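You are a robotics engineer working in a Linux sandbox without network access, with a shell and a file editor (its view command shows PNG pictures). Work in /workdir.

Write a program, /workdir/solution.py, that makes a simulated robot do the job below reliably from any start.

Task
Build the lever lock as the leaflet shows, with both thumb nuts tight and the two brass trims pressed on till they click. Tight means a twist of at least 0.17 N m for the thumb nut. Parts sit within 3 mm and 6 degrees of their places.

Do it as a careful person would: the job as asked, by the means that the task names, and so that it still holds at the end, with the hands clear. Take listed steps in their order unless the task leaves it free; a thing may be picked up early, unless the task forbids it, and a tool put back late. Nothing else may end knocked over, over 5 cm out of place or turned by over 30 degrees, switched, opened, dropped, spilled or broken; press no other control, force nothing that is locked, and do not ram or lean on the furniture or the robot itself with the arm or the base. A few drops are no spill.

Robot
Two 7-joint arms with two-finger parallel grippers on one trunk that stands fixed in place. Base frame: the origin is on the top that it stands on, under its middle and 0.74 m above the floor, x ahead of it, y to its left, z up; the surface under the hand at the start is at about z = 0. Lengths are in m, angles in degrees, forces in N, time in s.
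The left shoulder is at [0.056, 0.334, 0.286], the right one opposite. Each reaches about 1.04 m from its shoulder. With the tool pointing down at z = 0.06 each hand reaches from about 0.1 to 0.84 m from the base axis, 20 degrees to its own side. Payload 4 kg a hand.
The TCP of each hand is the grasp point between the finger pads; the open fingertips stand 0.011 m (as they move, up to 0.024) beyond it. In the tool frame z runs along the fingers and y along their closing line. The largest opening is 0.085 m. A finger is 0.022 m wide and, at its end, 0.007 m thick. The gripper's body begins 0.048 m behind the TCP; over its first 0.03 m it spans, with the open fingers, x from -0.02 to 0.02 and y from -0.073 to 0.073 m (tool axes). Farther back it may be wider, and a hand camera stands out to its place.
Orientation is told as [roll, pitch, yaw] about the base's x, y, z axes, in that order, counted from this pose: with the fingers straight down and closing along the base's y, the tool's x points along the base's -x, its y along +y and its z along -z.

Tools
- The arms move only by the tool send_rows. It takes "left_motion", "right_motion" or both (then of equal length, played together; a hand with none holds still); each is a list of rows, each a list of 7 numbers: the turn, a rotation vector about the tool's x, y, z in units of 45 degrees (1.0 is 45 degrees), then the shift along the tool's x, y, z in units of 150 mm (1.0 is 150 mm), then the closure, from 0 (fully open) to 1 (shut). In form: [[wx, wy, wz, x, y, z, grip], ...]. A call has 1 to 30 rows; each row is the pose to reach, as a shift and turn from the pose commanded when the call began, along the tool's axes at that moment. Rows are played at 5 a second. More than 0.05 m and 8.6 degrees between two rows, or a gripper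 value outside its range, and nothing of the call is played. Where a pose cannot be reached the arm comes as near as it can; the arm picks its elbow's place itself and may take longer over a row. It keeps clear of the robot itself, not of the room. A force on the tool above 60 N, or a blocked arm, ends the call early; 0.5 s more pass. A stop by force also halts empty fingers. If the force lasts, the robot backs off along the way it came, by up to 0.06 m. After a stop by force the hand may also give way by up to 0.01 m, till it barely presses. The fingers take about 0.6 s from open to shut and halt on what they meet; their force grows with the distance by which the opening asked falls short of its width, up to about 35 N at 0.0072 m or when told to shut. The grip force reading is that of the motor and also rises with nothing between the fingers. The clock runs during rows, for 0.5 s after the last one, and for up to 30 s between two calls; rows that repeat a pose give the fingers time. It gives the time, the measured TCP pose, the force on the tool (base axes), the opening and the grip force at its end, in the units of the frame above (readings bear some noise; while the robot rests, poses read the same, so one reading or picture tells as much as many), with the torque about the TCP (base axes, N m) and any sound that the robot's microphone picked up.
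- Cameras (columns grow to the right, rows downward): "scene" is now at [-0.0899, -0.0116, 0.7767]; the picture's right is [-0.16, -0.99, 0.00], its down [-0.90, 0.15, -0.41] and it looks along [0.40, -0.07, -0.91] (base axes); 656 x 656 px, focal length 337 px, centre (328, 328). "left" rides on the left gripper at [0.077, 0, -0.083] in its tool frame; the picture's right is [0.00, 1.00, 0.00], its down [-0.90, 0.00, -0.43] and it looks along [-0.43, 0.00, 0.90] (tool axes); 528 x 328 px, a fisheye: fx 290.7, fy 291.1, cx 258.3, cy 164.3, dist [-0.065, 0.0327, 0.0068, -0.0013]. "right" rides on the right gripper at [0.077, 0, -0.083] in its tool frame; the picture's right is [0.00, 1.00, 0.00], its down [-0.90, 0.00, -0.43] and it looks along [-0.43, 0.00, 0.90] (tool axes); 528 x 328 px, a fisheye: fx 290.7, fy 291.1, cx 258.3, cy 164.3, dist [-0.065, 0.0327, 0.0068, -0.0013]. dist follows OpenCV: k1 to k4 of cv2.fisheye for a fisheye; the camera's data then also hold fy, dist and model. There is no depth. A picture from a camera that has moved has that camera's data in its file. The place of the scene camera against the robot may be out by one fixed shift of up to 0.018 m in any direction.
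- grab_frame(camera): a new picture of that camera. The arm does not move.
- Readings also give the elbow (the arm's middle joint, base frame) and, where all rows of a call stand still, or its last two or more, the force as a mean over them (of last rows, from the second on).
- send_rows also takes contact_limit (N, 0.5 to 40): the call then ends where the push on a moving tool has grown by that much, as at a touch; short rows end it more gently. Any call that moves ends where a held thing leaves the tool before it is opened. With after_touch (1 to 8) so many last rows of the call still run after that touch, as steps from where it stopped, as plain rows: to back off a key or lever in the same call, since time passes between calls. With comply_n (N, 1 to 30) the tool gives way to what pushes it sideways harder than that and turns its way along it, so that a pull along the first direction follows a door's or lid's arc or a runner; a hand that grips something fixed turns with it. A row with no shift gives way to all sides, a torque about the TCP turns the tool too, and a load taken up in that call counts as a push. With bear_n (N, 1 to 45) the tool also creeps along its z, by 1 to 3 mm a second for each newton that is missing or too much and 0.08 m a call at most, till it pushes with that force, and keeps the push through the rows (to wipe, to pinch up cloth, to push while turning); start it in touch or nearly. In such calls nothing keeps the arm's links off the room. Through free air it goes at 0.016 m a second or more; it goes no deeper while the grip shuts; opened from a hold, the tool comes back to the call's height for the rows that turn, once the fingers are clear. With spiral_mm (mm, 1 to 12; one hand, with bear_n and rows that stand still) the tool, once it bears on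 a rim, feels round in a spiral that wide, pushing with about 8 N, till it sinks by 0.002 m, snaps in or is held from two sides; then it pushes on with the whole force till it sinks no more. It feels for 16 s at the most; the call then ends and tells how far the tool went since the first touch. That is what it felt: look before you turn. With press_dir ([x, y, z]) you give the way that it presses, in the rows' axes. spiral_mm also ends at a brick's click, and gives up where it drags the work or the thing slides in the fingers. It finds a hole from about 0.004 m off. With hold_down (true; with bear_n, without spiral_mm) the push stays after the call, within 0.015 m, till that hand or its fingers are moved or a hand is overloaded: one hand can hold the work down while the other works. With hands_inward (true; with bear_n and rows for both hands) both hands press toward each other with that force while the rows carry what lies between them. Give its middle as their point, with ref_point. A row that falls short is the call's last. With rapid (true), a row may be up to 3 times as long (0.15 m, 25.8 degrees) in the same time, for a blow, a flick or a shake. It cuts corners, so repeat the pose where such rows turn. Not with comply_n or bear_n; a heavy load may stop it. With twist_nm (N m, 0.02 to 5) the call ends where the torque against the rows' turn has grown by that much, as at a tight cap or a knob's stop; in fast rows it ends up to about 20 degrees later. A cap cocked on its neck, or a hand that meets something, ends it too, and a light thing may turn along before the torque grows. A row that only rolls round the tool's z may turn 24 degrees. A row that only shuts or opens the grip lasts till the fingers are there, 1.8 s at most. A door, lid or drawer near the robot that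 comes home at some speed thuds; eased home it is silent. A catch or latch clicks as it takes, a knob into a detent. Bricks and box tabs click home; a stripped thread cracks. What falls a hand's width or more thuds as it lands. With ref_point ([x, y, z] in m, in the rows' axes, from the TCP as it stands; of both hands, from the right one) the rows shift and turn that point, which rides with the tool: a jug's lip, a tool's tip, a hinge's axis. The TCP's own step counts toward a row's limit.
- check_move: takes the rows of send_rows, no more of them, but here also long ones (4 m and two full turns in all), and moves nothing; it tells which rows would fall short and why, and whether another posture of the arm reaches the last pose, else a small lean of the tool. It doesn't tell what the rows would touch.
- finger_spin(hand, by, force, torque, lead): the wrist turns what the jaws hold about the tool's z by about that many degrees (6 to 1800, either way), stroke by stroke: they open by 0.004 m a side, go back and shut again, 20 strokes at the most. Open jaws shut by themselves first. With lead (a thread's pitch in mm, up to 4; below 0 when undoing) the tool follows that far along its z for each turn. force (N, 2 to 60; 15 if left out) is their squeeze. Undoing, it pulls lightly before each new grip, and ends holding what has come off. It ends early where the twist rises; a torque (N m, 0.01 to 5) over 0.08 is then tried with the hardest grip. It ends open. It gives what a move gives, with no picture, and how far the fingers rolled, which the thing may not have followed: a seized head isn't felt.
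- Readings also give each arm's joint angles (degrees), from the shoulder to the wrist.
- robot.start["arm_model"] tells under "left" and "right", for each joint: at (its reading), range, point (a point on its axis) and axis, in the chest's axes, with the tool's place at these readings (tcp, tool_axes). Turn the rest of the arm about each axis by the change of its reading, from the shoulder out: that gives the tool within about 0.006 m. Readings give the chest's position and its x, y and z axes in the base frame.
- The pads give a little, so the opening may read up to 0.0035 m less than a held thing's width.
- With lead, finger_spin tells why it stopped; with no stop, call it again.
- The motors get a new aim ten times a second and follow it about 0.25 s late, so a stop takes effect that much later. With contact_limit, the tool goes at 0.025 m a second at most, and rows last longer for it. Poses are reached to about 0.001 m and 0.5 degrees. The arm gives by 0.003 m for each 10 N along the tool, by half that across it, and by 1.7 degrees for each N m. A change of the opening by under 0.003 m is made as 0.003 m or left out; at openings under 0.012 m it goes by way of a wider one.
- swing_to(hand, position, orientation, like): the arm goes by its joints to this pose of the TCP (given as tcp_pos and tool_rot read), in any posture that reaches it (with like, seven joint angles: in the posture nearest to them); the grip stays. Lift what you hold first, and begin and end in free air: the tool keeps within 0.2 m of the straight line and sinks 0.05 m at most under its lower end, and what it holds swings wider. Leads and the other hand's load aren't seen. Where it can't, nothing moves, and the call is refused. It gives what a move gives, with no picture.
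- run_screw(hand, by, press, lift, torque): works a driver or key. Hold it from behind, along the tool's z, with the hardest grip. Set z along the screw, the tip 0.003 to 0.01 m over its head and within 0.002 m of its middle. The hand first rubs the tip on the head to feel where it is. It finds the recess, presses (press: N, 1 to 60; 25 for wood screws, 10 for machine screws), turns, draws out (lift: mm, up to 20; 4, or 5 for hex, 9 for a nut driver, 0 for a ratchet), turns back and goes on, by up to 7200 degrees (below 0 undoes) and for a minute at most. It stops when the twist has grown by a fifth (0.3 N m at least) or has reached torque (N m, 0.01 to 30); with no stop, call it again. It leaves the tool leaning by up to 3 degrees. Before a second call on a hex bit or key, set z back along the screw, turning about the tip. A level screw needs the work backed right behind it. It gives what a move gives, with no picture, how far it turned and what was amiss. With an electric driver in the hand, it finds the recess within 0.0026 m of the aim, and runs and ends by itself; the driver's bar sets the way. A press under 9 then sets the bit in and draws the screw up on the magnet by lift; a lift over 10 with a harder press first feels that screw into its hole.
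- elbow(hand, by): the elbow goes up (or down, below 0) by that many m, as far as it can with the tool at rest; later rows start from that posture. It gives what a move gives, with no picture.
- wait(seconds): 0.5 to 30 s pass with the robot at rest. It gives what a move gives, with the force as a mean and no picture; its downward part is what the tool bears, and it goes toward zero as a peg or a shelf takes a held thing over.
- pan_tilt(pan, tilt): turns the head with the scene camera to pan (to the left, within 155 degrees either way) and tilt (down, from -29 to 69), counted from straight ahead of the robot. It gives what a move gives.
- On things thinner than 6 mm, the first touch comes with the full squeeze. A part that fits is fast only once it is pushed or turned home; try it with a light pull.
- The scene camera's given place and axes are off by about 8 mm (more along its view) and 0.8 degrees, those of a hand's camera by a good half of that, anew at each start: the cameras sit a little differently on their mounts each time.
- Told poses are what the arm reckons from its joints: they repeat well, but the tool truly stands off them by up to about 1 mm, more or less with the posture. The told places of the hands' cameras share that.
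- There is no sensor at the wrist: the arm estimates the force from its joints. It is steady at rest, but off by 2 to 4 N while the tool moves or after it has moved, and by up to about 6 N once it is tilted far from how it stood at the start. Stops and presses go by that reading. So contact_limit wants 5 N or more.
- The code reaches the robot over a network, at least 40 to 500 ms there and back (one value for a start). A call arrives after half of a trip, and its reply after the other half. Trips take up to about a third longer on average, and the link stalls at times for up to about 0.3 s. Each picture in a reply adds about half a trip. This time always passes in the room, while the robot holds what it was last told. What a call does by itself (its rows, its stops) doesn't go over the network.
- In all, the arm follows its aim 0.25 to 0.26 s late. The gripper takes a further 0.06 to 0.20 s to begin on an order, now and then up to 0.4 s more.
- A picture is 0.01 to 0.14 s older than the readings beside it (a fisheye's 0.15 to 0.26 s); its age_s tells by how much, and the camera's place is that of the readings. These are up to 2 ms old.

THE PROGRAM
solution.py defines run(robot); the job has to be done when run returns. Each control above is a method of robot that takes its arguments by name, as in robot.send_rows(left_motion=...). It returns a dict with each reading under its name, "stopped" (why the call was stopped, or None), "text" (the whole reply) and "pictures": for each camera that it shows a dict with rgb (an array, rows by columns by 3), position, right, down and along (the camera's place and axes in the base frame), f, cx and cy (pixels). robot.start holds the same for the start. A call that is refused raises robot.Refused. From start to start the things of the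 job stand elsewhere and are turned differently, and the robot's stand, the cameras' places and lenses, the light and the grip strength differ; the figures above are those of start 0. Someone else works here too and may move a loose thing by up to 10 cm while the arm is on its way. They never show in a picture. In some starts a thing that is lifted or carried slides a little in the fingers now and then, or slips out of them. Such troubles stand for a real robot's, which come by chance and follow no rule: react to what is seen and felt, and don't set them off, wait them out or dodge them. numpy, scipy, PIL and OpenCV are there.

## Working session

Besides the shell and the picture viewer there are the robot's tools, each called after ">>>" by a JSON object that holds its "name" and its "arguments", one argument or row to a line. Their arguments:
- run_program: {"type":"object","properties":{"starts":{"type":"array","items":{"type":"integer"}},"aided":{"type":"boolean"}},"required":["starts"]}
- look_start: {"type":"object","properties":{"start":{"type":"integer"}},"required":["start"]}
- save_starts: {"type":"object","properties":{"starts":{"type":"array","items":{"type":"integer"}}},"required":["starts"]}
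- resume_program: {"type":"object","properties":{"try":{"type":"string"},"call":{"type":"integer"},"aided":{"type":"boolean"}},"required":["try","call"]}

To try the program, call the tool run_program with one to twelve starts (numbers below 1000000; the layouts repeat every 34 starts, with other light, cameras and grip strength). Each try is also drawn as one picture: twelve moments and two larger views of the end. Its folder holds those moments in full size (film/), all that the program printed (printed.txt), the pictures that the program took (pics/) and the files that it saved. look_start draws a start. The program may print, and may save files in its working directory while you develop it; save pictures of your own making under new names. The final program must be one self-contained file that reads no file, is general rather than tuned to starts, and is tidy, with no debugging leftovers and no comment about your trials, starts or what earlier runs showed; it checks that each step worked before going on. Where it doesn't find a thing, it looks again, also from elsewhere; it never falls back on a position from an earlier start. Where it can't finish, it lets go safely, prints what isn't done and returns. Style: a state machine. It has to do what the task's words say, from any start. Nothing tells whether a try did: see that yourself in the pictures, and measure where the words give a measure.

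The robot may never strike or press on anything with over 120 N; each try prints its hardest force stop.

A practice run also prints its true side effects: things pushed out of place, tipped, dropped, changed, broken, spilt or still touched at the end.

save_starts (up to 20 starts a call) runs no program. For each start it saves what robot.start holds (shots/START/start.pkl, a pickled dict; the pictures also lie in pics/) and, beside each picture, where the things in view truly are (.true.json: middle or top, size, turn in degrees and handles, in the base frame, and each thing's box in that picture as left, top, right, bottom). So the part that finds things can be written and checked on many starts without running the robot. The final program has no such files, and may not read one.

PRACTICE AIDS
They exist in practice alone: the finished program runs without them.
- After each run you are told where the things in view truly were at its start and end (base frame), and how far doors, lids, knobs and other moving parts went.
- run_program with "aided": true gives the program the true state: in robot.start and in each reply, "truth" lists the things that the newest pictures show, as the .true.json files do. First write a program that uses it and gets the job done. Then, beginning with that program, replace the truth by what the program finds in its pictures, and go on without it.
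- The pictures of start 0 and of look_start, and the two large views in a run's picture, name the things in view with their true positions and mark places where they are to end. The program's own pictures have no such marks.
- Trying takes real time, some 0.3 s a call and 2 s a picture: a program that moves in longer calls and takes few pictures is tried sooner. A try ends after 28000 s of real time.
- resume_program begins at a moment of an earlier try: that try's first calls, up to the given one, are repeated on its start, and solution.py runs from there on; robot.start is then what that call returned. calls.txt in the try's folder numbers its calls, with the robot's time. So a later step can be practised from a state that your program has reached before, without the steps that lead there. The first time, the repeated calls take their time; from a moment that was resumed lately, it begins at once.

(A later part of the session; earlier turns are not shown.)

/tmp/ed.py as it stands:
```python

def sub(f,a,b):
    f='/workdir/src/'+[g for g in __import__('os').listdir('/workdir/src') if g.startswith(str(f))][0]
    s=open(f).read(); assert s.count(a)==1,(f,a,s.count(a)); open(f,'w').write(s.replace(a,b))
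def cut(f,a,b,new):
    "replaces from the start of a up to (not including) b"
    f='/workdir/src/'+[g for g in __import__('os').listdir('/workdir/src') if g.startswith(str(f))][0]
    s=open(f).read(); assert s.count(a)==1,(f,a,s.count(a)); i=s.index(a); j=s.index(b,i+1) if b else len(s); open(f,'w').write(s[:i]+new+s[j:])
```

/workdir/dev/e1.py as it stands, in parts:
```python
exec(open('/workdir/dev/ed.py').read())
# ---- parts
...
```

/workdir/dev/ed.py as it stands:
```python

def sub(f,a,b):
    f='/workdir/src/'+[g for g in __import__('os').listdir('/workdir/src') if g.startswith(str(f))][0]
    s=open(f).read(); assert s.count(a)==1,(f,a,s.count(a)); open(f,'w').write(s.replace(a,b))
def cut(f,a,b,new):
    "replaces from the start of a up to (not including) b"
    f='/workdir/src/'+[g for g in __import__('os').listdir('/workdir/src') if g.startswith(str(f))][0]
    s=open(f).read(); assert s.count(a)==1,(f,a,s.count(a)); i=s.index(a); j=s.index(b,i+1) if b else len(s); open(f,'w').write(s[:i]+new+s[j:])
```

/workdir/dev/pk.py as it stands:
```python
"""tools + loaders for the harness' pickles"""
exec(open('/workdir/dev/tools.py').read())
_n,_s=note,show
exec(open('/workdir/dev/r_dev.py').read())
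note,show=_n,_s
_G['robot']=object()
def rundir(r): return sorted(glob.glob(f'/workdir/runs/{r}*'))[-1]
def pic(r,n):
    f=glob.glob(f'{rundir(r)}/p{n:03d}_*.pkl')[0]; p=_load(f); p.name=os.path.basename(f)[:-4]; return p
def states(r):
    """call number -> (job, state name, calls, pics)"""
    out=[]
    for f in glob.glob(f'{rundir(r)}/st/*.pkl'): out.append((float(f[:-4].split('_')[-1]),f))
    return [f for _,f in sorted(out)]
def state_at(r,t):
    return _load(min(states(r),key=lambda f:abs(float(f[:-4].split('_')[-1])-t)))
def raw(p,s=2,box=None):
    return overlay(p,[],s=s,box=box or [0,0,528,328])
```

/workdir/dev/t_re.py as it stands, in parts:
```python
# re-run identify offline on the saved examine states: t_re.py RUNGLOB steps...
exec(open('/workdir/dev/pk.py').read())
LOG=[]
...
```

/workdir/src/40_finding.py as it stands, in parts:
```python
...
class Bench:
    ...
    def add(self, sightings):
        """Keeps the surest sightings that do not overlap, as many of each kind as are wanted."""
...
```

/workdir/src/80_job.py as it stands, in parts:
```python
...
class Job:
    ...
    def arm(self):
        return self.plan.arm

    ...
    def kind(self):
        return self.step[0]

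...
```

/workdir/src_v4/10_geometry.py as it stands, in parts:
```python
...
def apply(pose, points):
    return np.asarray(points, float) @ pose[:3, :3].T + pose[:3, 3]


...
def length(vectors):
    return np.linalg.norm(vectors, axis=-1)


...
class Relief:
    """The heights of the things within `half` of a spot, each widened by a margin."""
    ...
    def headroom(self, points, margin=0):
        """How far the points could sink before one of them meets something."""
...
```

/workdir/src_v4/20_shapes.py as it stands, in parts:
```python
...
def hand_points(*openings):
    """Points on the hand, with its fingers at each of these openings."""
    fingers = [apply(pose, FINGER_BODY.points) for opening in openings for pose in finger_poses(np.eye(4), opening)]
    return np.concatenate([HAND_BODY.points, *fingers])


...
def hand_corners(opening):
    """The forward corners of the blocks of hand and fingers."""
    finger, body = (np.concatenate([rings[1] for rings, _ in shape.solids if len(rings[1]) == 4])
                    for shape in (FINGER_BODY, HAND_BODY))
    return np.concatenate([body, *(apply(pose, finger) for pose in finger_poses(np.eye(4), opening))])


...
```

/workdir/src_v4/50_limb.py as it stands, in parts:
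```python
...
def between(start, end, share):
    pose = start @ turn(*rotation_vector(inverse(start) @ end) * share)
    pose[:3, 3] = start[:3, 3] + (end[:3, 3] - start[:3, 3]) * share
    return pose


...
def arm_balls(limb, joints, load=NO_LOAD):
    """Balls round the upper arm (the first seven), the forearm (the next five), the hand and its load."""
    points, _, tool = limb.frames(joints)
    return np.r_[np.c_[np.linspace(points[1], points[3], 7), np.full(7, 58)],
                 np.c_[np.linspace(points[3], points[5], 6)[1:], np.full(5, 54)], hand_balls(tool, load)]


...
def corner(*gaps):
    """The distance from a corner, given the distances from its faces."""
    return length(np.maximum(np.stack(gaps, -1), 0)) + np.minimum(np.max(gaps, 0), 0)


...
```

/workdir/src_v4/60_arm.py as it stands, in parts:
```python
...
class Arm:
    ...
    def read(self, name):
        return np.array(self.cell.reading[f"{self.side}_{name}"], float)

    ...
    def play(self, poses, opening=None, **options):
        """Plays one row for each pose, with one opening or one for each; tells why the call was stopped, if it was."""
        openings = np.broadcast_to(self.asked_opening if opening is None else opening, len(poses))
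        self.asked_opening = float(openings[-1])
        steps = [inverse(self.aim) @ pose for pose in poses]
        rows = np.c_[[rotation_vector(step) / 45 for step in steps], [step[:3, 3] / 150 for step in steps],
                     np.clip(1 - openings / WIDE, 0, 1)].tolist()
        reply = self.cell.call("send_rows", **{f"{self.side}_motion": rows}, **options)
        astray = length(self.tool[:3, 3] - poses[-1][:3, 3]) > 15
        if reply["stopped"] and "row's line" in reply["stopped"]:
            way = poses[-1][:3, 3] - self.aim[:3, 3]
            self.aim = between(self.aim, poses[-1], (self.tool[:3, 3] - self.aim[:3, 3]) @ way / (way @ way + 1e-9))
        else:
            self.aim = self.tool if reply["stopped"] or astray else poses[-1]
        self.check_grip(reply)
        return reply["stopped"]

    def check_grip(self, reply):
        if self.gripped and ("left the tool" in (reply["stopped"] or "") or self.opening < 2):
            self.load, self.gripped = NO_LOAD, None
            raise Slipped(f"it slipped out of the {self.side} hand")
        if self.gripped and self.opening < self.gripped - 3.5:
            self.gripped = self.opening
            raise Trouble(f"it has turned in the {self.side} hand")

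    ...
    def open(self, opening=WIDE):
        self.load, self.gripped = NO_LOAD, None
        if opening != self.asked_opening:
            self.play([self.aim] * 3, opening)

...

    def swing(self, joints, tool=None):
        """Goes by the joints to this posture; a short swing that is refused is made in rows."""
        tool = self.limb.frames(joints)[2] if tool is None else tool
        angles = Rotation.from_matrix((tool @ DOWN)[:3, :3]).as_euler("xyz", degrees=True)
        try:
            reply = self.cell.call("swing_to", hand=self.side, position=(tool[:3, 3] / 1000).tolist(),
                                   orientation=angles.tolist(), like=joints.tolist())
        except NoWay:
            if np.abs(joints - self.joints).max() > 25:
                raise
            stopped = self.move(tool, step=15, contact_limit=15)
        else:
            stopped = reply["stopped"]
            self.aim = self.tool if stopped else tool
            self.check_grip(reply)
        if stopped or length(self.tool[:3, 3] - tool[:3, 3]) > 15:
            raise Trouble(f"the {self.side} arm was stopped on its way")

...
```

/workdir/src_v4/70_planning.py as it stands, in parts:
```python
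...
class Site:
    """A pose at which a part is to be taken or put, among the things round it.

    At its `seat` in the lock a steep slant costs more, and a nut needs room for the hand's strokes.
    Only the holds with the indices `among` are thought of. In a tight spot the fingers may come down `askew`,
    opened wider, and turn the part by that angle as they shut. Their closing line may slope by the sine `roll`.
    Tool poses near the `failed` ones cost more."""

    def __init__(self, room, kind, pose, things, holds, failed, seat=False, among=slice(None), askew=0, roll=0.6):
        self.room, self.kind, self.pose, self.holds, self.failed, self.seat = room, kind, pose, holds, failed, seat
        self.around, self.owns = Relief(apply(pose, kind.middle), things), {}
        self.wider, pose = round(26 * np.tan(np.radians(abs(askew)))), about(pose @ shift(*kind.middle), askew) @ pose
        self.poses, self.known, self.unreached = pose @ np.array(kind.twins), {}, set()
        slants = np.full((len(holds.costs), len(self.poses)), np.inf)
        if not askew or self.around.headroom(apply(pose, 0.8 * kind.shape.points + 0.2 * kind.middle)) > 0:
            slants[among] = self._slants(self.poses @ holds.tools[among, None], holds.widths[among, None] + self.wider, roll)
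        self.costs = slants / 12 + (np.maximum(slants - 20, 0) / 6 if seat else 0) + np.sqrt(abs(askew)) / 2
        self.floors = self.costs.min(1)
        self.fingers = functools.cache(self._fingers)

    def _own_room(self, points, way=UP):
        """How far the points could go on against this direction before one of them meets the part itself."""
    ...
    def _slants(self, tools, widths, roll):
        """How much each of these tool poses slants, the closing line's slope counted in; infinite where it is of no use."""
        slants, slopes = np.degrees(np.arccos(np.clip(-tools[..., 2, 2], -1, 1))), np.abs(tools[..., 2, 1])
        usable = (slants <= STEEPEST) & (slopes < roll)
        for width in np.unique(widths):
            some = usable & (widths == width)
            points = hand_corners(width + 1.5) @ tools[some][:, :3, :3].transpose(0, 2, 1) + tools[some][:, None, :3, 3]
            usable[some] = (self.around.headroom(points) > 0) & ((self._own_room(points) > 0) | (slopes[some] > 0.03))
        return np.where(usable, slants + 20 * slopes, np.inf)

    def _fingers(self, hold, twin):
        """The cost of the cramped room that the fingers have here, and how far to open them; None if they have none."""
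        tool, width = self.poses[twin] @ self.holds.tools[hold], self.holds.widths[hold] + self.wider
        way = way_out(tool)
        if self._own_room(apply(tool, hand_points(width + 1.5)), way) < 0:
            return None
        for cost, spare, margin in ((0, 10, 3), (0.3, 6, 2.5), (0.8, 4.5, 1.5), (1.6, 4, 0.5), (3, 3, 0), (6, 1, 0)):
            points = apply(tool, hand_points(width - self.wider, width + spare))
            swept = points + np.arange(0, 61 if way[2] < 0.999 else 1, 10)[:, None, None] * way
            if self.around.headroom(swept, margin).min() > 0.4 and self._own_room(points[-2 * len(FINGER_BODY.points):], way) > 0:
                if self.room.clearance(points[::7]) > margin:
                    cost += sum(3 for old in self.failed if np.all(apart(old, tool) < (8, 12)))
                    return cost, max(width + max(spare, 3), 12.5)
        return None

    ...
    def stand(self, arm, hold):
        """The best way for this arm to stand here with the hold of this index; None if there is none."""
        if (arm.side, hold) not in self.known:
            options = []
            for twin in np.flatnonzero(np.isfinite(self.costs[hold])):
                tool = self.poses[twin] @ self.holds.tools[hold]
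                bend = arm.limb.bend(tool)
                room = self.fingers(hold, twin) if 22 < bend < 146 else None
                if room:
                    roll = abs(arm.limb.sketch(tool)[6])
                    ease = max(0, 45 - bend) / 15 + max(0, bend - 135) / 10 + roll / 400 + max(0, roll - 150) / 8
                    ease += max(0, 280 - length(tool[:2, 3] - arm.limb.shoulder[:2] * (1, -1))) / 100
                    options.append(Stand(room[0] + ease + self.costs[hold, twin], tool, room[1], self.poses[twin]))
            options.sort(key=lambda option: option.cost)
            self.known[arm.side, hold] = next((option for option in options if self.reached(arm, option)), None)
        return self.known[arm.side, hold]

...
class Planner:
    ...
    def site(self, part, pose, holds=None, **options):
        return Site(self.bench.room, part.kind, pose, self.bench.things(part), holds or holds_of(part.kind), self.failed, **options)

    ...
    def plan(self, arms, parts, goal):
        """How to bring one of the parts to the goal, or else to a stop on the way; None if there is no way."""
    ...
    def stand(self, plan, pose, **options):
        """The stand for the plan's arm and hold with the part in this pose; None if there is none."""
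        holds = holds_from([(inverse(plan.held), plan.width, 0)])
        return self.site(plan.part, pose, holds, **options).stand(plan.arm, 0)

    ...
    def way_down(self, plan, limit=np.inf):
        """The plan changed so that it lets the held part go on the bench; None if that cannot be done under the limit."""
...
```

```bash
cd /workdir; cat l.sh; for x in "219 REFUSED.*0.149" "233 REFUSED.*0.136" "234 REFUSED.*0.068" "234 REFUSED.*0.138" "231 plan.sleeve"; do set -- $x; echo "== $1"; grep -B3 -A22 -m1 "$2" runs/028_start$1/log.txt | grep -v ">>" | cut -c1-150 | head -14; done; grep -B12 -A3 "row 1 steps" runs/028_start231/log.txt | cut -c1-200
```

```text
#!/bin/bash
# l.sh RUN_START [from pattern] [n lines] : condensed log
d=$(ls -d /workdir/runs/${1%_*}*_start${1#*_} | tail -1)
grep -v -e '>>' -e ' ~' -e ' cpu ' $d/log.txt | awk '/ scan /{n++; if(n>3) next} !/ scan /{n=0} {print}' | grep -m1 -A${3:-400} -e "${2:-.}" | cut -c1-${W:-170}
== 219
305 914s plan follower right 6.48 True 10.72 10.00 3.38 1.30 21.80 0.00
305 914s cpu 15.66
308 939s REFUSED swing_to swing_to was refused: it found no way there; nothing moved {'hand': 'right', 'position': [0.149, 0.363, 0.14], 'orientation'
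309 939s TROUBLE approach swing_to was refused: it found no way there; nothing moved
311 944s plan follower left 9.86 True 37.08 36.00 3.35 5.71 21.80 0.00
311 944s cpu 8.63
315 962s close look 0.62 [-0.20 1.32 0.02] [0.01 -0.02 1.28] 1
318 968s down [0.41 0.22 -0.22] 31.80 31.50
319 969s closed 22.50 21.80 [0.80 -0.40 2.90]
331 981s held [0.73 0.44 0.47 0.40]
331 981s align 0.46 [0.03 0.89 0.22] held 0.73 [-0.13 -0.14 -0.24] [0.26 -0.13 0.34]
333 986s insert [0.07 -0.17 0.17] [-1.00 -1.80 7.40]
339 993s sits 1.14 [-0.42 0.36 -0.18] [0.04 -0.04 0.21]
== 233
540 1196s plan thumb nut right 5.59 True 15.00 15.00 3.36 1.63 23.40 0.00
540 1196s cpu 12.92
544 1221s REFUSED swing_to swing_to was refused: it found no way there; nothing moved {'hand': 'right', 'position': [0.136, 0.406, 0.14], 'orientation
545 1221s TROUBLE approach swing_to was refused: it found no way there; nothing moved
546 1223s plan thumb nut right 6.11 True 15.00 15.00 3.89 1.63 23.40 0.00
546 1223s cpu 13.98
547 1239s REFUSED swing_to swing_to was refused: it found no way there; nothing moved {'hand': 'right', 'position': [0.135, 0.405, 0.14], 'orientation
548 1239s TROUBLE approach swing_to was refused: it found no way there; nothing moved
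549 1241s plan thumb nut left 7.28 True 28.00 28.00 3.01 3.67 23.40 0.00
552 1252s close look 0.90 [-0.28 0.86 0.00] [-0.00 0.00 -8.19] 0
555 1260s down [0.32 0.18 -0.35] 33.40 33.50
556 1262s closed 23.10 23.40 [2.30 2.70 -0.50]
568 1280s held [1.16 0.86 0.91 0.77]
568 1280s align 0.47 [-0.60 -0.16 0.45] held 1.16 [0.42 -0.05 -0.79] [0.03 -0.53 -0.15]
== 234
55 186s plan latch bolt right 5.40 True 5.00 5.00 2.02 2.08 8.00 0.00
57 195s REFUSED swing_to swing_to was refused: it found no way there; nothing moved {'hand': 'right', 'position': [0.068, 0.198, 0.14], 'orientation':
58 195s TROUBLE approach swing_to was refused: it found no way there; nothing moved
59 197s plan latch bolt right 6.23 True 0.00 0.00 1.82 3.10 8.00 0.00
63 216s close look 0.85 [-0.28 0.47 0.00] [-0.00 0.00 0.06] 0
66 223s down [-0.05 0.12 -0.27] 18.00 18.00
67 224s closed 7.90 8.00 [0.20 -0.90 1.20]
85 252s held [0.75 0.41 0.48 0.49]
85 252s align 0.69 [0.17 0.11 0.70] held 0.75 [0.15 0.09 0.51] [-0.16 -0.06 0.06]
87 260s insert [-0.00 -0.20 -1.27] [-0.50 -0.10 -0.30]
93 266s sits 1.72 [0.51 -0.11 -0.55] [0.18 0.18 0.08]
93 266s plan snib right 1.00 True 0.00 0.00 0.82 0.18 28.00 0.00
== 234
378 717s plan key barrel right 6.76 True 15.00 15.00 3.19 3.56 17.80 0.00
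382 729s REFUSED swing_to swing_to was refused: it found no way there; nothing moved {'hand': 'right', 'position': [0.138, 0.426, 0.14], 'orientation'
383 729s TROUBLE approach swing_to was refused: it found no way there; nothing moved
384 730s plan key barrel right 6.86 True 15.00 15.00 3.48 3.38 17.80 0.00
384 730s REFUSED swing_to swing_to was refused: it found no way there; nothing moved {'hand': 'right', 'position': [0.138, 0.426, 0.14], 'orientation'
385 730s TROUBLE approach swing_to was refused: it found no way there; nothing moved
386 734s plan key barrel left 5.93 False 28.00 28.00 3.04 2.39 17.80 0.00
389 743s close look 0.91 [-1.28 0.90 0.00] [0.00 0.00 -106.38] 0
389 743s plan key barrel left 5.72 False 28.00 28.00 2.89 2.33 17.80 0.00
393 753s close look 0.72 [-0.10 0.01 -0.00] [0.00 0.00 -2.13] 1
396 759s down [-0.13 -0.13 -0.34] 27.80 28.40
397 761s closed 18.40 17.80 [0.40 1.70 0.50]
424 793s insert [0.31 -0.23 0.20] [0.70 2.70 5.60]
== 231
301 565s plan sleeve left 1.99 True 0.00 0.00 0.79 0.01 14.30 0.00
306 575s close look 0.79 [-0.45 0.86 0.00] [-0.00 -0.00 7.65] 0
309 580s down [-0.11 0.36 0.34] 24.30 24.00
310 582s closed 14.80 14.30 [0.90 -0.60 0.20]
319 593s held [0.83 0.61 0.50 0.59]
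319 593s align 0.58 [-0.17 -0.17 -0.04] held 0.83 [0.37 0.09 -0.32] [0.12 0.35 0.11]
321 601s insert [0.48 -0.13 -0.97] [0.10 -0.60 2.90]
327 608s sits 1.44 [0.13 0.65 0.27] [0.27 -0.22 0.44]
327 608s plan sleeve left 5.73 True 20.00 20.00 4.04 1.69 14.30 0.00
327 608s cpu 33.29
332 648s close look 0.70 [0.15 0.09 0.00] [0.00 0.00 -7.60] 0
321 601s insert [0.48 -0.13 -0.97] [0.10 -0.60 2.90]
321 601s >> release 10
326 608s >> inspect 10
327 608s sits 1.44 [0.13 0.65 0.27] [0.27 -0.22 0.44]
327 608s >> accept 10
327 608s >> note_done 10
327 608s >> choose 11
327 608s plan sleeve left 5.73 True 20.00 20.00 4.04 1.69 14.30 0.00
327 608s cpu 33.29
327 608s >> approach 11
332 648s close look 0.70 [0.15 0.09 0.00] [0.00 0.00 -7.60] 0
332 648s >> grasp 11
335 651s REFUSED send_rows send_rows was refused: row 1 steps farther than a row can; nothing moved {'contact_limit': 6}
336 651s TROUBLE grasp send_rows was refused: row 1 steps farther than a row can; nothing moved
336 651s >> recover 11
338 653s >> choose 11
338 653s plan sleeve left 6.32 True 20.00 20.00 3.81 1.72 14.30 0.00
```

```bash
cd /workdir; python - <<'EOF'
import json,numpy as np
np.set_printoptions(precision=1,suppress=True,linewidth=200)
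for l in open('runs/028_start231/aims.txt'):
    c,side,st,aim,tool,j,f=json.loads(l)
    if 330<=c<=348: print(c,side,st,np.array(aim)[:3,3],np.array(tool)[:3,3],np.array(j),np.array(f))
EOF
grep -A22 '^#334 ' runs/028_start231/text.txt | cut -c1-200; python - <<'EOF'
import json,numpy as np,glob
for d in sorted(glob.glob('/workdir/runs/02[678]_*')):
    try: L=open(d+'/aims.txt').readlines()
    except: continue
    for l in L:
        c,side,st,aim,tool,j,f=json.loads(l)
        e=np.linalg.norm(np.array(aim)[:3,3]-np.array(tool)[:3,3])
        if not st and e>5 and np.linalg.norm(f)<12: print(d[-12:],c,side,round(e,1),np.round(np.array(aim)[:3,3]),np.round(j),f)
EOF
```

```text
331 left False [ 139.5 -360.3   76.7] [ 139.5 -360.6  107.5] [ 74.8  64.6   1.4  38.  -21.9  78.5 -84.6] [-0.3  0.2 -0.7]
333 left False [ 139.7 -360.5   61.7] [ 139.5 -360.5  107.4] [ 74.9  64.6   1.4  38.  -21.9  78.4 -84.6] [-0.3  0.5 -0.9]
334 left False [ 139.7 -360.5   58.9] [ 139.5 -360.4  106.5] [ 74.9  64.6   1.4  38.1 -21.9  78.3 -84.5] [-0.3  0.2 -0.5]
335 left False [ 139.7 -360.4   47.5] [ 139.5 -360.4  106.4] [ 74.9  64.6   1.4  38.1 -21.9  78.3 -84.5] [-0.3  0.2 -0.5]
337 left False [ 139.5 -360.4  126.4] [ 139.6 -360.8  126.4] [ 74.9  63.7   1.4  36.3 -21.7  80.8 -85.5] [ 0.6  1.3 -0.2]
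338 left False [ 139.5 -360.4  140. ] [ 139.5 -361.   140. ] [ 74.9  63.3   1.5  34.7 -21.6  82.7 -86.3] [-0.4  0.4 -1. ]
340 left False [ 143.  -358.4   75.4] [ 142.7 -358.3   75.6] [ 74.1  63.7  -0.4  46.2 -21.1  69.1 -89.4] [-0.7  0.2 -1.6]
342 left False [ 140.4 -359.6   61.3] [ 141.6 -360.    67.3] [ 71.4  66.2  -3.3  43.9 -22.8  70.8 -84.3] [-0.1  1.3 -1.6]
343 left False [ 140.4 -359.6   58.9] [ 141.5 -359.9   64.9] [ 71.4  66.3  -3.4  44.1 -22.8  70.5 -84.2] [ 0.2  0.8 -1.6]
344 left False [ 140.4 -359.6   31.3] [ 142.9 -358.9   37.2] [ 71.2  68.3  -3.6  45.  -23.   67.9 -82.9] [-1.2  0.9 -1. ]
345 left False [ 142.9 -359.    57.2] [ 144.4 -358.3   62.9] [ 73.   65.   -1.4  46.2 -21.8  68.4 -87.4] [-1.   1.9 -0.3]
346 left False [ 142.9 -359.   140. ] [ 140.6 -359.8  130.6] [ 73.5  61.1  -1.   41.9 -21.2  75.9 -90.8] [-0.3  0.7 -1.4]
#334 send_rows {}
time_s: 650.0
left_tcp_pos: [0.1395, -0.3604, 0.1065]
left_tool_rot: [0.1, -20.2, -165.1]
left_ft_force: [-0.3, 0.2, -0.5]
left_wrist_torque: [0.07, 0.07, 0.14]
left_width: 0.0244
left_gripper_force: 0.1
left_joint angles: [74.9, 64.6, 1.4, 38.1, -21.9, 78.3, -84.5]
left_elbow: [0.1641, -0.036, 0.4661]
left hand out of reach, approached as far as the arm can: row 1 (row 1: the arm would meet the robot's body; short by 0.005 m and 1.0 degrees)
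right_tcp_pos: [0.2307, -0.4342, 0.4796]
right_tool_rot: [0.3, 0.0, 118.2]
right_ft_force: [-2.7, -0.6, -0.6]
right_wrist_torque: [-0.07, -0.23, 0.09]
right_width: 0.0852
right_gripper_force: 0.0
right_joint angles: [-32.0, -13.6, -0.4, 86.2, 0.1, 107.6, -30.2]
right_elbow: [-0.0271, -0.2822, 0.695]
left joints allow a turn about the tool's z of: [0.0, 0.0]
chest position: [-0.0001, -0.0, 0.2858]
chest axes: [[1.0, 0.0, 0.0], [0.0, 1.0, 0.0], [0.0, 0.0, 1.0]]
head pan, tilt: [-10.8, 68.8]
026_start138 659 left 15.3 [233. 312. 140.] [  1.  17.  -2. 134.  -1.  50.  -1.] [0.2, 2.3, 0.2]
026_start138 667 right 5.9 [235. 312.  79.] [74. 61. -2. 47.  2. 72. -1.] [-1.7, -2.6, 9.5]
026_start138 674 right 11.4 [235. 312.  95.] [74. 61. -2. 48.  2. 72. -1.] [-0.2, -1.1, 9.4]
026_start138 675 right 17.1 [235. 312. 140.] [74. 59. -3. 45.  2. 77. -2.] [-0.6, 0.5, -1.4]
026_start139 612 left 15.6 [278. 359. 140.] [-10.  14.  -0. 133.  -2.  43.  -4.] [1.0, -0.2, -3.5]
026_start141 604 right 5.9 [255. 311.  79.] [ 73.  61.   0.  46.  -0.  72. -11.] [-0.1, -2.3, 10.8]
026_start141 610 right 11.4 [255. 311.  95.] [ 73.  62.   0.  46.  -0.  73. -12.] [2.4, -3.6, 9.2]
026_start141 611 right 17.4 [255. 311. 140.] [ 73.  60.   0.  42.  -0.  78. -12.] [2.2, -1.6, 1.0]
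026_start143 924 left 15.7 [278. 359. 140.] [-11.  14.  -0. 133.  -2.  43.  -3.] [-0.6, 0.2, 0.7]
026_start145 522 left 5.9 [470.   5.  76.] [ 29.  44. -16.  88.  14.  49.  44.] [1.4, -3.8, -0.7]
026_start145 523 left 6.0 [470.   5.  76.] [ 29.  44. -16.  88.  14.  49.  44.] [1.3, -3.9, -0.8]
026_start145 524 left 6.0 [470.   5.  76.] [ 29.  44. -16.  88.  14.  49.  44.] [0.6, 3.4, -0.8]
026_start145 565 left 5.9 [388. -46.  79.] [ 48.  40.  -1.  93.   1.  47. -17.] [-4.2, 3.8, 10.5]
026_start145 571 left 16.2 [388. -46. 140.] [ 48.  36.  -1.  91.   1.  52. -17.] [-0.9, 0.9, -1.3]
026_start145 628 right 11.6 [438. -16.  95.] [40. 39.  0. 95.  0. 46.  5.] [3.8, 0.8, 5.8]
026_start145 629 right 15.3 [438. -16. 140.] [40. 36. -0. 92.  0. 52.  5.] [1.7, -0.1, -2.7]
026_start146 642 right 17.4 [438. -15. 140.] [39. 36. -2. 93.  1. 52.  4.] [-0.9, -0.3, -0.8]
026_start150 646 right 5.9 [254. 311.  78.] [ 73.  61.   0.  46.  -0.  73. -11.] [-0.1, -3.5, 9.9]
026_start150 654 right 12.0 [254. 311.  95.] [ 73.  61.   0.  46.  -0.  72. -11.] [0.3, -1.9, 5.3]
026_start150 655 right 14.8 [254. 311. 140.] [ 73.  59.   0.  43.   0.  78. -11.] [0.9, 0.1, 0.4]
026_start152 366 right 6.7 [116. 246.  62.] [ 81.  50.  -2.  75.  -5.  56. -83.] [-0.8, -0.1, -0.6]
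026_start152 367 right 6.9 [116. 246.  58.] [ 81.  50.  -2.  75.  -5.  55. -83.] [0.7, 0.9, 0.8]
026_start152 368 right 6.8 [116. 246.  32.] [ 81.  52.  -2.  76.  -5.  52. -83.] [-0.4, -0.3, 0.9]
026_start152 369 right 7.3 [116. 246.  59.] [ 81.  50.  -0.  76.  -6.  55. -86.] [0.0, -0.9, -1.7]
026_start152 370 right 7.3 [116. 246. 140.] [ 82.  44.  -0.  71.  -6.  65. -87.] [-0.6, -1.0, -0.8]
026_start152 372 right 10.2 [116. 246. 167.] [ 82.  43.   0.  70.  -6.  66. -88.] [-0.4, -1.5, -2.3]
026_start152 642 right 5.8 [205. 366.  81.] [76. 56. -2. 60. -2. 50. 12.] [-1.2, -2.7, 6.1]
026_start152 643 right 8.7 [205. 366.  78.] [76. 56. -2. 60. -2. 49. 12.] [-2.0, -3.6, 9.5]
027_start174 749 left 5.9 [439. -14.  79.] [42. 41. -1. 90.  1. 48.  2.] [-1.4, 1.8, 11.6]
027_start174 756 left 17.3 [439. -14. 140.] [41. 38. -1. 88.  1. 54.  2.] [1.4, 0.5, -0.8]
027_start189 1099 left 16.2 [277. 358. 140.] [-10.  12.  -0. 136.  -2.  38.  -4.] [1.8, -0.3, -1.1]
027_start189 1117 right 6.0 [287. 367.  80.] [71. 64. -1. 42.  1. 65.  3.] [-0.7, -2.5, 9.6]
027_start190 808 right 16.1 [388. -45. 140.] [ 40.  30.  -1. 104.   1.  46. -13.] [0.7, -1.0, 0.7]
027_start190 850 right 5.6 [438. -15.  79.] [39. 39. -1. 95.  0. 46.  5.] [0.6, -1.5, 10.9]
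027_start192 847 right 5.9 [204. 370.  80.] [77. 65. -2. 37.  0. 73. 15.] [0.8, -3.4, 9.0]
027_start192 853 right 11.7 [204. 370.  96.] [77. 65. -2. 38.  0. 72. 15.] [1.4, -2.7, 9.4]
027_start192 854 right 17.3 [204. 370. 140.] [77. 63. -2. 34.  0. 77. 15.] [-0.5, -1.8, -1.0]
027_start192 897 right 5.9 [234. 312.  79.] [74. 60. -1. 48.  1. 71.  0.] [-2.5, -4.4, 9.6]
027_start192 903 right 11.7 [234. 312.  95.] [74. 61. -1. 48.  1. 72.  0.] [-0.6, -4.4, 9.3]
027_start192 904 right 17.6 [234. 312. 140.] [74. 59. -1. 44.  1. 77.  0.] [0.3, -1.7, 0.3]
028_start231 331 left 30.8 [ 140. -360.   77.] [ 75.  65.   1.  38. -22.  78. -85.] [-0.3, 0.2, -0.7]
028_start231 333 left 45.7 [ 140. -360.   62.] [ 75.  65.   1.  38. -22.  78. -85.] [-0.3, 0.5, -0.9]
028_start231 334 left 47.6 [ 140. -360.   59.] [ 75.  65.   1.  38. -22.  78. -84.] [-0.3, 0.2, -0.5]
028_start231 335 left 58.9 [ 140. -360.   47.] [ 75.  65.   1.  38. -22.  78. -84.] [-0.3, 0.2, -0.5]
028_start231 342 left 6.1 [ 140. -360.   61.] [ 71.  66.  -3.  44. -23.  71. -84.] [-0.1, 1.3, -1.6]
028_start231 343 left 6.1 [ 140. -360.   59.] [ 71.  66.  -3.  44. -23.  70. -84.] [0.2, 0.8, -1.6]
028_start231 344 left 6.5 [ 140. -360.   31.] [ 71.  68.  -4.  45. -23.  68. -83.] [-1.2, 0.9, -1.0]
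028_start231 345 left 5.9 [ 143. -359.   57.] [ 73.  65.  -1.  46. -22.  68. -87.] [-1.0, 1.9, -0.3]
028_start231 346 left 9.7 [ 143. -359.  140.] [ 74.  61.  -1.  42. -21.  76. -91.] [-0.3, 0.7, -1.4]
028_start233 692 left 15.1 [276. 358. 140.] [-11.  11.  -2. 137.  -1.  38.  -5.] [2.3, 1.8, -2.2]
028_start234 804 right 16.7 [184.  62. 140.] [ 71.  27.  -2. 109.   1.  44.   2.] [0.9, 1.6, -2.7]
028_start235 701 right 5.9 [204. 370.  80.] [77. 65. -2. 38.  1. 72. 15.] [0.3, -1.5, 7.0]
028_start235 702 right 8.8 [204. 370.  77.] [77. 65. -2. 37.  1. 72. 15.] [0.0, -3.2, 10.8]
028_start235 708 right 11.8 [204. 370.  96.] [77. 65. -2. 38.  1. 72. 15.] [0.6, -0.9, 7.1]
028_start235 709 right 17.4 [204. 370. 140.] [77. 63. -2. 35.  1. 77. 15.] [1.6, 1.9, -1.0]
028_start235 753 right 5.9 [234. 311.  79.] [74. 61. -2. 48.  2. 72. -1.] [1.1, -3.5, 10.6]
028_start235 760 right 11.7 [234. 311.  95.] [74. 61. -2. 48.  2. 72. -1.] [0.8, -2.7, 11.2]
028_start235 761 right 17.9 [234. 311. 140.] [74. 58. -2. 45.  2. 76. -1.] [1.8, 0.5, -1.7]
028_start236 618 right 17.6 [438. -15. 140.] [38. 36. -2. 92.  1. 53.  5.] [1.2, 0.3, 0.0]
028_start236 627 left 5.9 [438. -15.  79.] [42. 41.  0. 90. -0. 49.  3.] [0.2, 2.4, 10.6]
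028_start236 632 left 11.7 [438. -15.  95.] [43. 41.  0. 91.  0. 48.  2.] [3.0, -0.9, 4.3]
028_start236 633 left 15.6 [438. -15. 140.] [43. 38.  0. 88.  0. 54.  2.] [1.7, -0.1, -0.4]
028_start237 709 right 6.0 [439. -15.  79.] [40. 39.  0. 94.  0. 46.  5.] [0.3, -1.5, 11.5]
028_start237 715 right 11.6 [439. -15.  95.] [40. 39.  0. 95. -0. 45.  5.] [1.4, 0.8, 11.3]
028_start237 716 right 17.8 [439. -15. 140.] [39. 36. -0. 93.  0. 51.  5.] [-0.1, -0.6, 1.9]
```

```bash
cd /workdir; grep -H "out of reach\|!!" runs/02[678]_*/log.txt | grep -v "heard\|left the tool\|row's line" | sed 's/runs.//; s/.log.txt//' | sed "s/left joints allow.*//; s/right joints allow.*//" | cut -c1-220 | head -40; echo; grep -h "out of reach" runs/02[678]_*/text.txt | wc -l;  grep -c "out of reach" runs/02[678]_*/text.txt | grep -v ":0"; grep -h "out of reach" runs/02[678]_*/text.txt | sed 's/[0-9.]\+/N/g' | sort | uniq -c | sort -rn | cut -c1-260 | head
```

```text
026_start139:622 1365s !! send_rows stopped in row 4 (left hand): the force on the tool passed its limit at 60 N (the readings are from after the stop); the commanded pose is now the measured one ['stops so far: 1, the h
026_start139:623 1366s !! send_rows None ['stops so far: 1, the hardest at 60 N']
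026_start139:624 1367s !! send_rows None ['stops so far: 1, the hardest at 60 N']
026_start139:625 1383s !! swing_to None ['stops so far: 1, the hardest at 60 N']
026_start139:626 1384s !! send_rows None ['stops so far: 1, the hardest at 60 N']
026_start139:629 1390s !! send_rows None ['stops so far: 1, the hardest at 60 N']
026_start139:630 1391s !! send_rows None ['stops so far: 1, the hardest at 60 N']
026_start139:631 1393s !! send_rows None ['stops so far: 1, the hardest at 60 N']
026_start139:632 1394s !! send_rows None ['stops so far: 1, the hardest at 60 N']
026_start139:633 1396s !! send_rows None ['stops so far: 1, the hardest at 60 N']
026_start139:634 1398s !! send_rows None ['stops so far: 1, the hardest at 60 N']
026_start139:636 1401s !! send_rows None ['stops so far: 1, the hardest at 60 N']
026_start139:637 1402s !! send_rows None ['stops so far: 1, the hardest at 60 N']
026_start139:638 1411s !! swing_to None ['stops so far: 1, the hardest at 60 N']
026_start139:639 1413s !! send_rows None ['stops so far: 1, the hardest at 60 N']
026_start139:641 1414s !! send_rows None ['stops so far: 1, the hardest at 60 N']
026_start139:642 1415s !! send_rows None ['stops so far: 1, the hardest at 60 N']
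026_start139:643 1419s !! send_rows None ['stops so far: 1, the hardest at 60 N']
026_start139:644 1421s !! send_rows None ['stops so far: 1, the hardest at 60 N']
026_start139:645 1422s !! send_rows None ['stops so far: 1, the hardest at 60 N']
026_start139:646 1423s !! send_rows None ['stops so far: 1, the hardest at 60 N']
026_start139:647 1424s !! swing_to None ['stops so far: 1, the hardest at 60 N']
026_start139:648 1425s !! swing_to None ['stops so far: 1, the hardest at 60 N']
026_start139:649 1426s !! swing_to None ['stops so far: 1, the hardest at 60 N']
026_start139:650 1428s !! swing_to None ['stops so far: 1, the hardest at 60 N']
026_start139:651 1429s !! swing_to None ['stops so far: 1, the hardest at 60 N']
026_start139:652 1430s !! swing_to None ['stops so far: 1, the hardest at 60 N']
026_start139:653 1431s !! swing_to None ['stops so far: 1, the hardest at 60 N']
026_start139:654 1432s !! send_rows None ['stops so far: 1, the hardest at 60 N']
026_start139:656 1434s !! send_rows None ['stops so far: 1, the hardest at 60 N']
026_start139:657 1441s !! send_rows None ['stops so far: 1, the hardest at 60 N']
026_start139:658 1442s !! send_rows None ['stops so far: 1, the hardest at 60 N']
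026_start139:659 1443s !! send_rows None ['stops so far: 1, the hardest at 60 N']
026_start139:660 1444s !! send_rows None ['stops so far: 1, the hardest at 60 N']
026_start139:661 1446s !! send_rows None ['stops so far: 1, the hardest at 60 N']
026_start139:662 1447s !! send_rows None ['stops so far: 1, the hardest at 60 N']
026_start139:663 1449s !! send_rows None ['stops so far: 1, the hardest at 60 N']
026_start139:665 1453s !! swing_to None ['stops so far: 1, the hardest at 60 N']
026_start139:666 1456s !! swing_to None ['stops so far: 1, the hardest at 60 N']
026_start139:667 1459s !! swing_to None ['stops so far: 1, the hardest at 60 N']

8
runs/026_start152/text.txt:2
runs/028_start231/text.txt:6
      6 left hand out of reach, approached as far as the arm can: row N (row N: the arm would meet the robot's body; short by N m and N degrees)
      1 right hand out of reach, approached as far as the arm can: row N (row N: the arm would meet the robot's body; short by N m and N degrees)
      1 right hand out of reach, approached as far as the arm can: row N (row N: the arm would meet the other arm; short by N m and N degrees)
```

```bash
cd /workdir; grep -B9 -A10 "out of reach" runs/026_start152/text.txt | grep -E "^#|tcp_pos|joint angles|out of reach" | cut -c1-200; cat > dev/tmp.py <<'EOF'
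exec(open('/workdir/dev/pk.py').read())
import json
job,name,_,n=state_at('028_start231',648); room=job.cell.room
L,R=[a.limb for a in job.cell.arms]
def rep(limb,j,tag):
    b=arm_balls(limb,np.array(j,float)); c,r=b[:,:3],b[:,3]
    x,y,z=c.T
    mast=corner(np.hypot(x + 0.28 * (z - 106), y) - 22, 100 - z)-r
    posts=[corner(length(c[:,:2]-p)-rad,z-top)-r for p,rad,top in room.posts]
    o=4 if limb is L else 3
    print(tag,'mast %.0f(%d)'%(mast[3:].min(),3+mast[3:].argmin()),'post %.0f(%d)'%(posts[0][3:].min(),3+posts[0][3:].argmin()),'other base %.0f(%d)'%(posts[o].min(),posts[o].argmin()))
rep(L,[74.9,64.6,1.4,38.1,-21.9,78.3,-84.5],'231 body')
rep(L,[71.4,66.2,-3.3,43.9,-22.8,70.8,-84.3],'231 ok')
rep(R,[81,50,-2,75,-5,56,-83],'152')
for j in ([72.62, 47.718, -0.0, 53.177, 0.0, 79.105, -4.131],[77.875, 64.053, -0.003, 30.663, -10.733, 84.493, -98.347],[79.054, 63.168, -0.011, 33.609, -12.239, 74.229, 54.506],[80.385, 59.787, -0.016, 41.01, -9.425, 67.221, 38.507],[79.666, 38.033, -18.9, 87.297, 18.962, 54.405, -60.543],[77.929, 64.286, -13.051, 32.273, 5.043, 70.687, 26.901]): rep(R,j,'refused')
A=[]
for d in sorted(glob.glob('/workdir/runs/02[678]_*')):
    try: Ls=open(d+'/aims.txt').readlines()
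    except: continue
    for l in Ls:
        c,side,st,aim,tool,j,f=json.loads(l)
        if j[0]>68:
            limb=L if side=='left' else R
            b=arm_balls(limb,np.array(j,float)); p,rad,top=room.posts[4 if limb is L else 3]
            g=corner(length(b[:,:2]-p)-rad,b[:,2]-top)-b[:,3]; g2=length(b[:,:2])-24-b[:,3]
            A.append((g.min(),g.argmin(),g2[3:].min(),int(d[-3:]),c,*j))
A=np.array(A); seen=set()
for col in (0,2):
  k=0
  for a in A[np.argsort(A[:,col])]:
    if (col,a[3],a[4]//20) not in seen and k<12: seen.add((col,a[3],a[4]//20)); print(a.round(0)); k+=1
  print()
EOF
OMP_NUM_THREADS=1 python dev/tmp.py
```

```text
right_tcp_pos: [0.1159, 0.2463, 0.0688]
right_joint angles: [80.8, 50.0, -1.5, 74.8, -4.8, 55.7, -83.2]
right hand out of reach, approached as far as the arm can: row 2 (row 2: the arm would meet the robot's body; short by 0.007 m and 4.0 degrees)
#367 send_rows {}
left_tcp_pos: [0.1948, 0.4775, 0.4801]
right_tcp_pos: [0.1156, 0.246, 0.1571]
right_joint angles: [81.7, 43.3, 0.2, 70.4, -5.8, 66.1, -88.5]
right hand out of reach, approached as far as the arm can: row 3 (row 3: the arm would meet the other arm; short by 0.004 m and 1.0 degrees)
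#373 swing_to {'hand': 'right', 'position': [0.25914908775263146, -0.1055290936837217, 0.47989133903475956], 'orientation': [0.00482974625655791, 0.001879462632300932, 139.6690999645385], 'like': [48.
left_tcp_pos: [0.1949, 0.4775, 0.48]
231 body mast 152(4) post 68(5) other base -6(23)
231 ok mast 165(4) post 88(5) other base -6(23)
152 mast 150(5) post 34(6) other base -15(23)
refused mast 186(4) post 80(6) other base 68(23)
refused mast 140(4) post 51(5) other base -5(22)
refused mast 136(4) post 45(5) other base -20(23)
refused mast 136(4) post 38(5) other base -23(21)
refused mast 128(9) post 12(8) other base 8(17)
refused mast 140(4) post 51(5) other base -4(21)
[ -15.   22.   42.  236.  470.   81.   35.    2.   97.  -17.   21. -155.]
[-10.  23.  75. 231. 346.  74.  61.  -1.  42. -21.  76. -91.]
[ -9.  23.  35. 152. 367.  81.  50.  -2.  75.  -5.  55. -83.]
[ -6.  23.  68. 231. 337.  75.  64.   1.  36. -22.  81. -86.]
[ -5.  23.  65. 231. 610.  75.  63.  -2.  50. -12.  75. -57.]
[ -2.  22.  61. 219. 119.  76.  62.   0.  36. -16.  80. -94.]
[  1.  23.  58. 230. 421.  77.  58.  -4.  60.   3.  57.   9.]
[  1.  23.  47. 230. 418.  79.  56.   0.  59.   0.  60.  -4.]
[  5.  19.  76. 141. 484.  74.  67.   0.  48. -21.  72. -68.]
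[  6.  19.  37. 237. 614.  75.  50. -32.  92.  46.  43. 115.]
[   7.   19.    9.  231.  140.   86.   48.    2.   82.   -2.   50. -124.]
[   7.   19.    9.  231.  138.   86.   48.    2.   82.   -2.   49. -124.]

[129.  22.   5. 136. 110.  87.  33.   1. 112.  -0.  36.  78.]
[   7.   19.    9.  231.  138.   86.   48.    2.   82.   -2.   49. -124.]
[ 91.  22.   9. 234.  37.  85.  35.  -2. 103.   2.  42. 128.]
[   7.   19.    9.  231.  140.   86.   48.    2.   82.   -2.   50. -124.]
[ 29.  22.  16. 219. 623.  82.  43. -16.  92.  14.  48. -91.]
[ 40.  22.  18. 234. 465.  84.  46.   0.  95.  -0.  40. -68.]
[ 79.  23.  18. 234. 527.  87.  39.  12.  97. -10.  45. -43.]
[ 31.  18.  18. 174. 187.  78.  37. -20.  90.  14.  61.  -6.]
[317.  11.  18. 219. 146. 141.  34.  20. 118.  10.  72.  49.]
[ 25.  22.  18. 138. 428.  84.  42.  -1.  91.  -6.  48. 100.]
[ 78.  23.  19. 234. 514.  87.  39.  12.  97. -10.  45. -43.]
[ 78.  23.  21. 234. 540.  88.  35.  13.  95.  -9.  51. -44.]
```

```bash
cd /workdir; cat > /tmp/e2.py <<'EOF'
exec(open('/workdir/dev/ed.py').read())
cut(60,'        astray = length(','    def check_grip','''        stopped = reply["stopped"] or ("out of reach" in reply["text"] and "out of reach")
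        if stopped and "row's line" in stopped:
            way = poses[-1][:3, 3] - self.aim[:3, 3]
            self.aim = between(self.aim, poses[-1], (self.tool[:3, 3] - self.aim[:3, 3]) @ way / (way @ way + 1e-9))
        else:
            self.aim = self.tool if stopped else poses[-1]
        self.check_grip(reply)
        return stopped

''')
sub(60,'''"""Goes by the joints to this posture; a short swing that is refused is made in rows."""''','''"""Goes by the joints to this posture. A swing that is refused is made in halves or, if it is short, in rows."""''')
sub(60,'''            if np.abs(joints - self.joints).max() > 25:
                raise
''','''            if np.abs(joints - self.joints).max() > 25 and halvings:
                self.swing((joints + self.joints) / 2, None, halvings - 1)
                return self.swing(joints, tool, halvings - 1)
            if np.abs(joints - self.joints).max() > 25:
                raise
''')
sub(60,'def swing(self, joints, tool=None):','def swing(self, joints, tool=None, halvings=3):')
sub(70,'''                    ease += max(0, 280 - length(tool[:2, 3] - arm.limb.shoulder[:2] * (1, -1))) / 100
''','''                    ease += np.interp(length(tool[:2, 3] - arm.limb.shoulder[:2] * (1, -1)), (80, 140, 280), (12, 1.4, 0))
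''')
sub(70,'''    Tool poses near the `failed` ones cost more."""''','''    Tool poses near the `failed` ones cost more. The pads open by `play` more than the part's width as they pass it."""''')
sub(70,'askew=0, roll=0.6):','askew=0, roll=0.6, play=1.5):')
sub(70,'self.around, self.owns = Relief(apply(pose, kind.middle), things), {}','self.around, self.owns, self.play = Relief(apply(pose, kind.middle), things), {}, play')
sub(70,'''            points = hand_corners(width + 1.5) @ tools[some][:, :3, :3].transpose(0, 2, 1) + tools[some][:, None, :3, 3]
            usable[some] = (self.around.headroom(points) > 0) & ((self._own_room(points) > 0) | (slopes[some] > 0.03))''',
'''            near, clear = (hand_corners(width + play) @ tools[some][:, :3, :3].transpose(0, 2, 1) + tools[some][:, None, :3, 3]
                           for play in (1.5, self.play))
            usable[some] = (self.around.headroom(near) > 0) & ((self._own_room(clear) > 0) | (slopes[some] > 0.03))''')
sub(70,'if self._own_room(apply(tool, hand_points(width + 1.5)), way) < 0:','if self._own_room(apply(tool, hand_points(width + self.play)), way) < 0:')
sub(70,'return self.site(plan.part, pose, holds, **options).stand(plan.arm, 0)','return self.site(plan.part, pose, holds, play=4, **options).stand(plan.arm, 0)')
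EOF
python /tmp/e2.py; cat > dev/tmp.py <<'EOF'
exec(open('/workdir/dev/pk.py').read())
job,name,_,n=state_at('028_start215',1189); print(name)
P=job.planner; plan=job.plan
w=P.way_down(plan); print(w and (w.cost,w.put))
EOF
OMP_NUM_THREADS=1 python dev/tmp.py; W=180 ./l.sh 028_219 "plan follower" 75
```

```text
recover
(np.float64(3.7339180665664187), Stand(cost=np.float64(0.8563836327227135), tool=array([[  0.69,  -0.71,  -0.12, 348.96],
       [ -0.7 ,  -0.7 ,   0.12, 212.25],
       [ -0.17,  -0.  ,  -0.99,  30.99],
       [  0.  ,   0.  ,   0.  ,   1.  ]]), opening=np.float64(23.8), pose=array([[  0.71,   0.71,   0.  , 343.02],
       [ -0.71,   0.71,   0.  , 200.68],
       [  0.  ,   0.  ,   1.  ,   0.  ],
       [  0.  ,   0.  ,   0.  ,   1.  ]])))
111 238s plan follower right 6.97 True 15.00 15.00 3.48 1.69 21.80 0.00
118 273s close look 0.43 [0.29 -0.75 -0.00] [0.00 0.00 -15.76] 0
119 275s REFUSED swing_to swing_to was refused: it found no way there; nothing moved {'hand': 'right', 'position': [0.244, 0.262, 0.2], 'orientation': [-0.001, -0.005, -111.503], '
124 285s identify [0.26 0.37 0.46 0.59 0.43 0.26]
124 285s examined 0.59 [188.38 16.87 37.04] [28.07 -343.52 26.04] 149.77 [48.30 150.56]
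124 285s plan follower right 33.52 False 52.60 25.00 8.23 3.96 21.80 99.00
127 305s close look 0.12 [0.08 -0.21 0.10] [0.05 -0.02 -0.09] 1
130 314s scan 58 55 ['follower']
132 322s scan 3 3 []
139 338s identify [0.19 0.52 0.44 0.31 0.27 0.17]
139 338s examined 0.52 [39.77 -165.86 27.99] [-21.30 -0.84 2.82] 109.49 [277.36 110.85]
139 338s plan follower right 7.79 False 47.57 42.00 4.60 4.85 22.00 48.00
145 371s close look 0.26 [0.05 -0.07 0.10] [-0.57 -0.08 0.20] 2
149 379s scan 58 56 []
154 391s identify [0.32 0.44 0.25 0.28 0.32 0.24]
154 391s examined 0.32 [234.42 -252.07 73.94] [201.19 -81.71 47.81] 89.96 [321.96 91.26]
161 424s identify [0.33 0.42 0.09]
161 424s examined 0.33 [53.14 -178.13 23.53] [0.82 0.27 -0.00] 89.52 [280.83 120.68]
164 440s scan 632 201 ['follower']
166 451s scan 431 168 ['follower']
169 460s scan 263 68 ['follower']
175 487s identify [0.19 0.40 0.46 0.52 0.28]
175 487s examined 0.46 [147.14 182.28 55.98] [-13.99 -180.33 44.98] 90.48 [128.43 174.19]
175 487s plan follower right 5.24 False 5.09 42.00 1.57 4.59 22.00 61.76
182 517s close look 0.40 [0.23 -0.08 -0.20] [-0.18 -0.46 -0.00] 1
185 523s down [-0.22 0.14 -0.01] 32.00 32.50
186 524s closed 0.00 22.00
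187 526s TROUBLE grasp the fingers did not close on it
196 537s identify [0.15 0.33 0.15 0.36 0.37 0.28]
196 537s examined 0.37 [239.23 115.42 49.25] [91.81 -66.94 -6.73] 117.03 [69.87 154.83]
199 565s scan 57 53 ['follower']
201 573s scan 4 4 ['follower']
207 587s identify [0.18 0.28 0.35 0.39 0.32 0.29]
207 587s examined 0.39 [234.69 34.57 54.20] [92.30 -61.47 0.04] 37.46 [54.89 104.54]
215 615s identify [0.29 0.38 0.37 0.28 0.31 0.30]
215 615s examined 0.38 [242.82 147.43 54.29] [4.69 3.80 2.72] 87.85 [98.36 128.43]
223 643s identify [0.18 0.32 0.39 0.37 0.35]
223 643s examined 0.37 [202.70 158.49 66.56] [58.34 79.18 9.75] 122.14 [99.81 138.86]
227 669s scan 28 26 ['follower']
235 685s identify [0.18 0.30 0.45 0.45 0.30 0.30]
235 685s examined 0.45 [235.77 25.34 44.02] [88.28 -86.88 -1.91] 136.18 [58.54 136.80]
242 709s identify [0.27 0.37 0.23 0.46 0.21 0.34]
242 709s examined 0.46 [142.71 41.18 53.22] [-82.91 8.32 -3.46] 88.04 [59.60 126.34]
242 709s plan follower right 4.09 False 2.81 55.00 0.33 5.63 22.00 54.60
246 731s close look 0.36 [0.07 0.45 0.86] [0.36 -0.08 0.01] 2
249 737s down [0.16 0.51 0.19] 32.00 31.50
250 739s closed 0.00 22.00
251 740s TROUBLE grasp the fingers did not close on it
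259 756s identify [0.27 0.47 0.22 0.44 0.29]
259 756s examined 0.47 [146.55 42.33 52.10] [4.76 0.77 -1.12] 54.10 [55.48 93.88]
259 756s plan follower left 3.76 False 5.37 52.00 0.79 4.36 21.80 0.00
263 775s close look 0.35 [-0.07 0.49 -0.01] [1.32 0.19 0.97] 2
266 781s down [-0.26 0.34 0.14] 31.80 32.50
267 782s closed 0.00 21.80
268 784s TROUBLE grasp the fingers did not close on it
278 805s identify [0.32 0.35 0.45 0.13 0.40 0.40]
278 805s examined 0.40 [234.20 24.47 47.26] [87.90 -18.08 -4.84] 85.27 [58.69 130.02]
286 831s identify [0.25 0.48 0.47 0.25]
286 831s examined 0.25 [226.54 -243.57 87.38] [181.39 -90.00 55.25] 86.92 [314.69 108.64]
290 851s scan 133 70 ['follower']
292 859s scan 63 43 []
298 873s identify [0.21 0.46 0.45 0.31 0.27 0.32]
298 873s examined 0.32 [186.58 2.79 57.07] [127.87 170.75 32.00] 16.28 [66.68 158.20]
301 894s scan 632 193 ['follower']
303 904s scan 439 169 []
305 914s identify [0.66 0.72]
305 914s examined 0.72 [159.99 363.12 11.09] [1.07 -2.85 0.01] 1.10 [301.12 5.47]
305 914s plan follower right 6.48 True 10.72 10.00 3.38 1.30 21.80 0.00
308 939s REFUSED swing_to swing_to was refused: it found no way there; nothing moved {'hand': 'right', 'position': [0.149, 0.363, 0.14], 'orientation': [0.876, -10.688, 158.495], '
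309 939s TROUBLE approach swing_to was refused: it found no way there; nothing moved
311 944s plan follower left 9.86 True 37.08 36.00 3.35 5.71 21.80 0.00
315 962s close look 0.62 [-0.20 1.32 0.02] [0.01 -0.02 1.28] 1
318 968s down [0.41 0.22 -0.22] 31.80 31.50
319 969s closed 22.50 21.80 [0.80 -0.40 2.90]
331 981s held [0.73 0.44 0.47 0.40]
331 981s align 0.46 [0.03 0.89 0.22] held 0.73 [-0.13 -0.14 -0.24] [0.26 -0.13 0.34]
```

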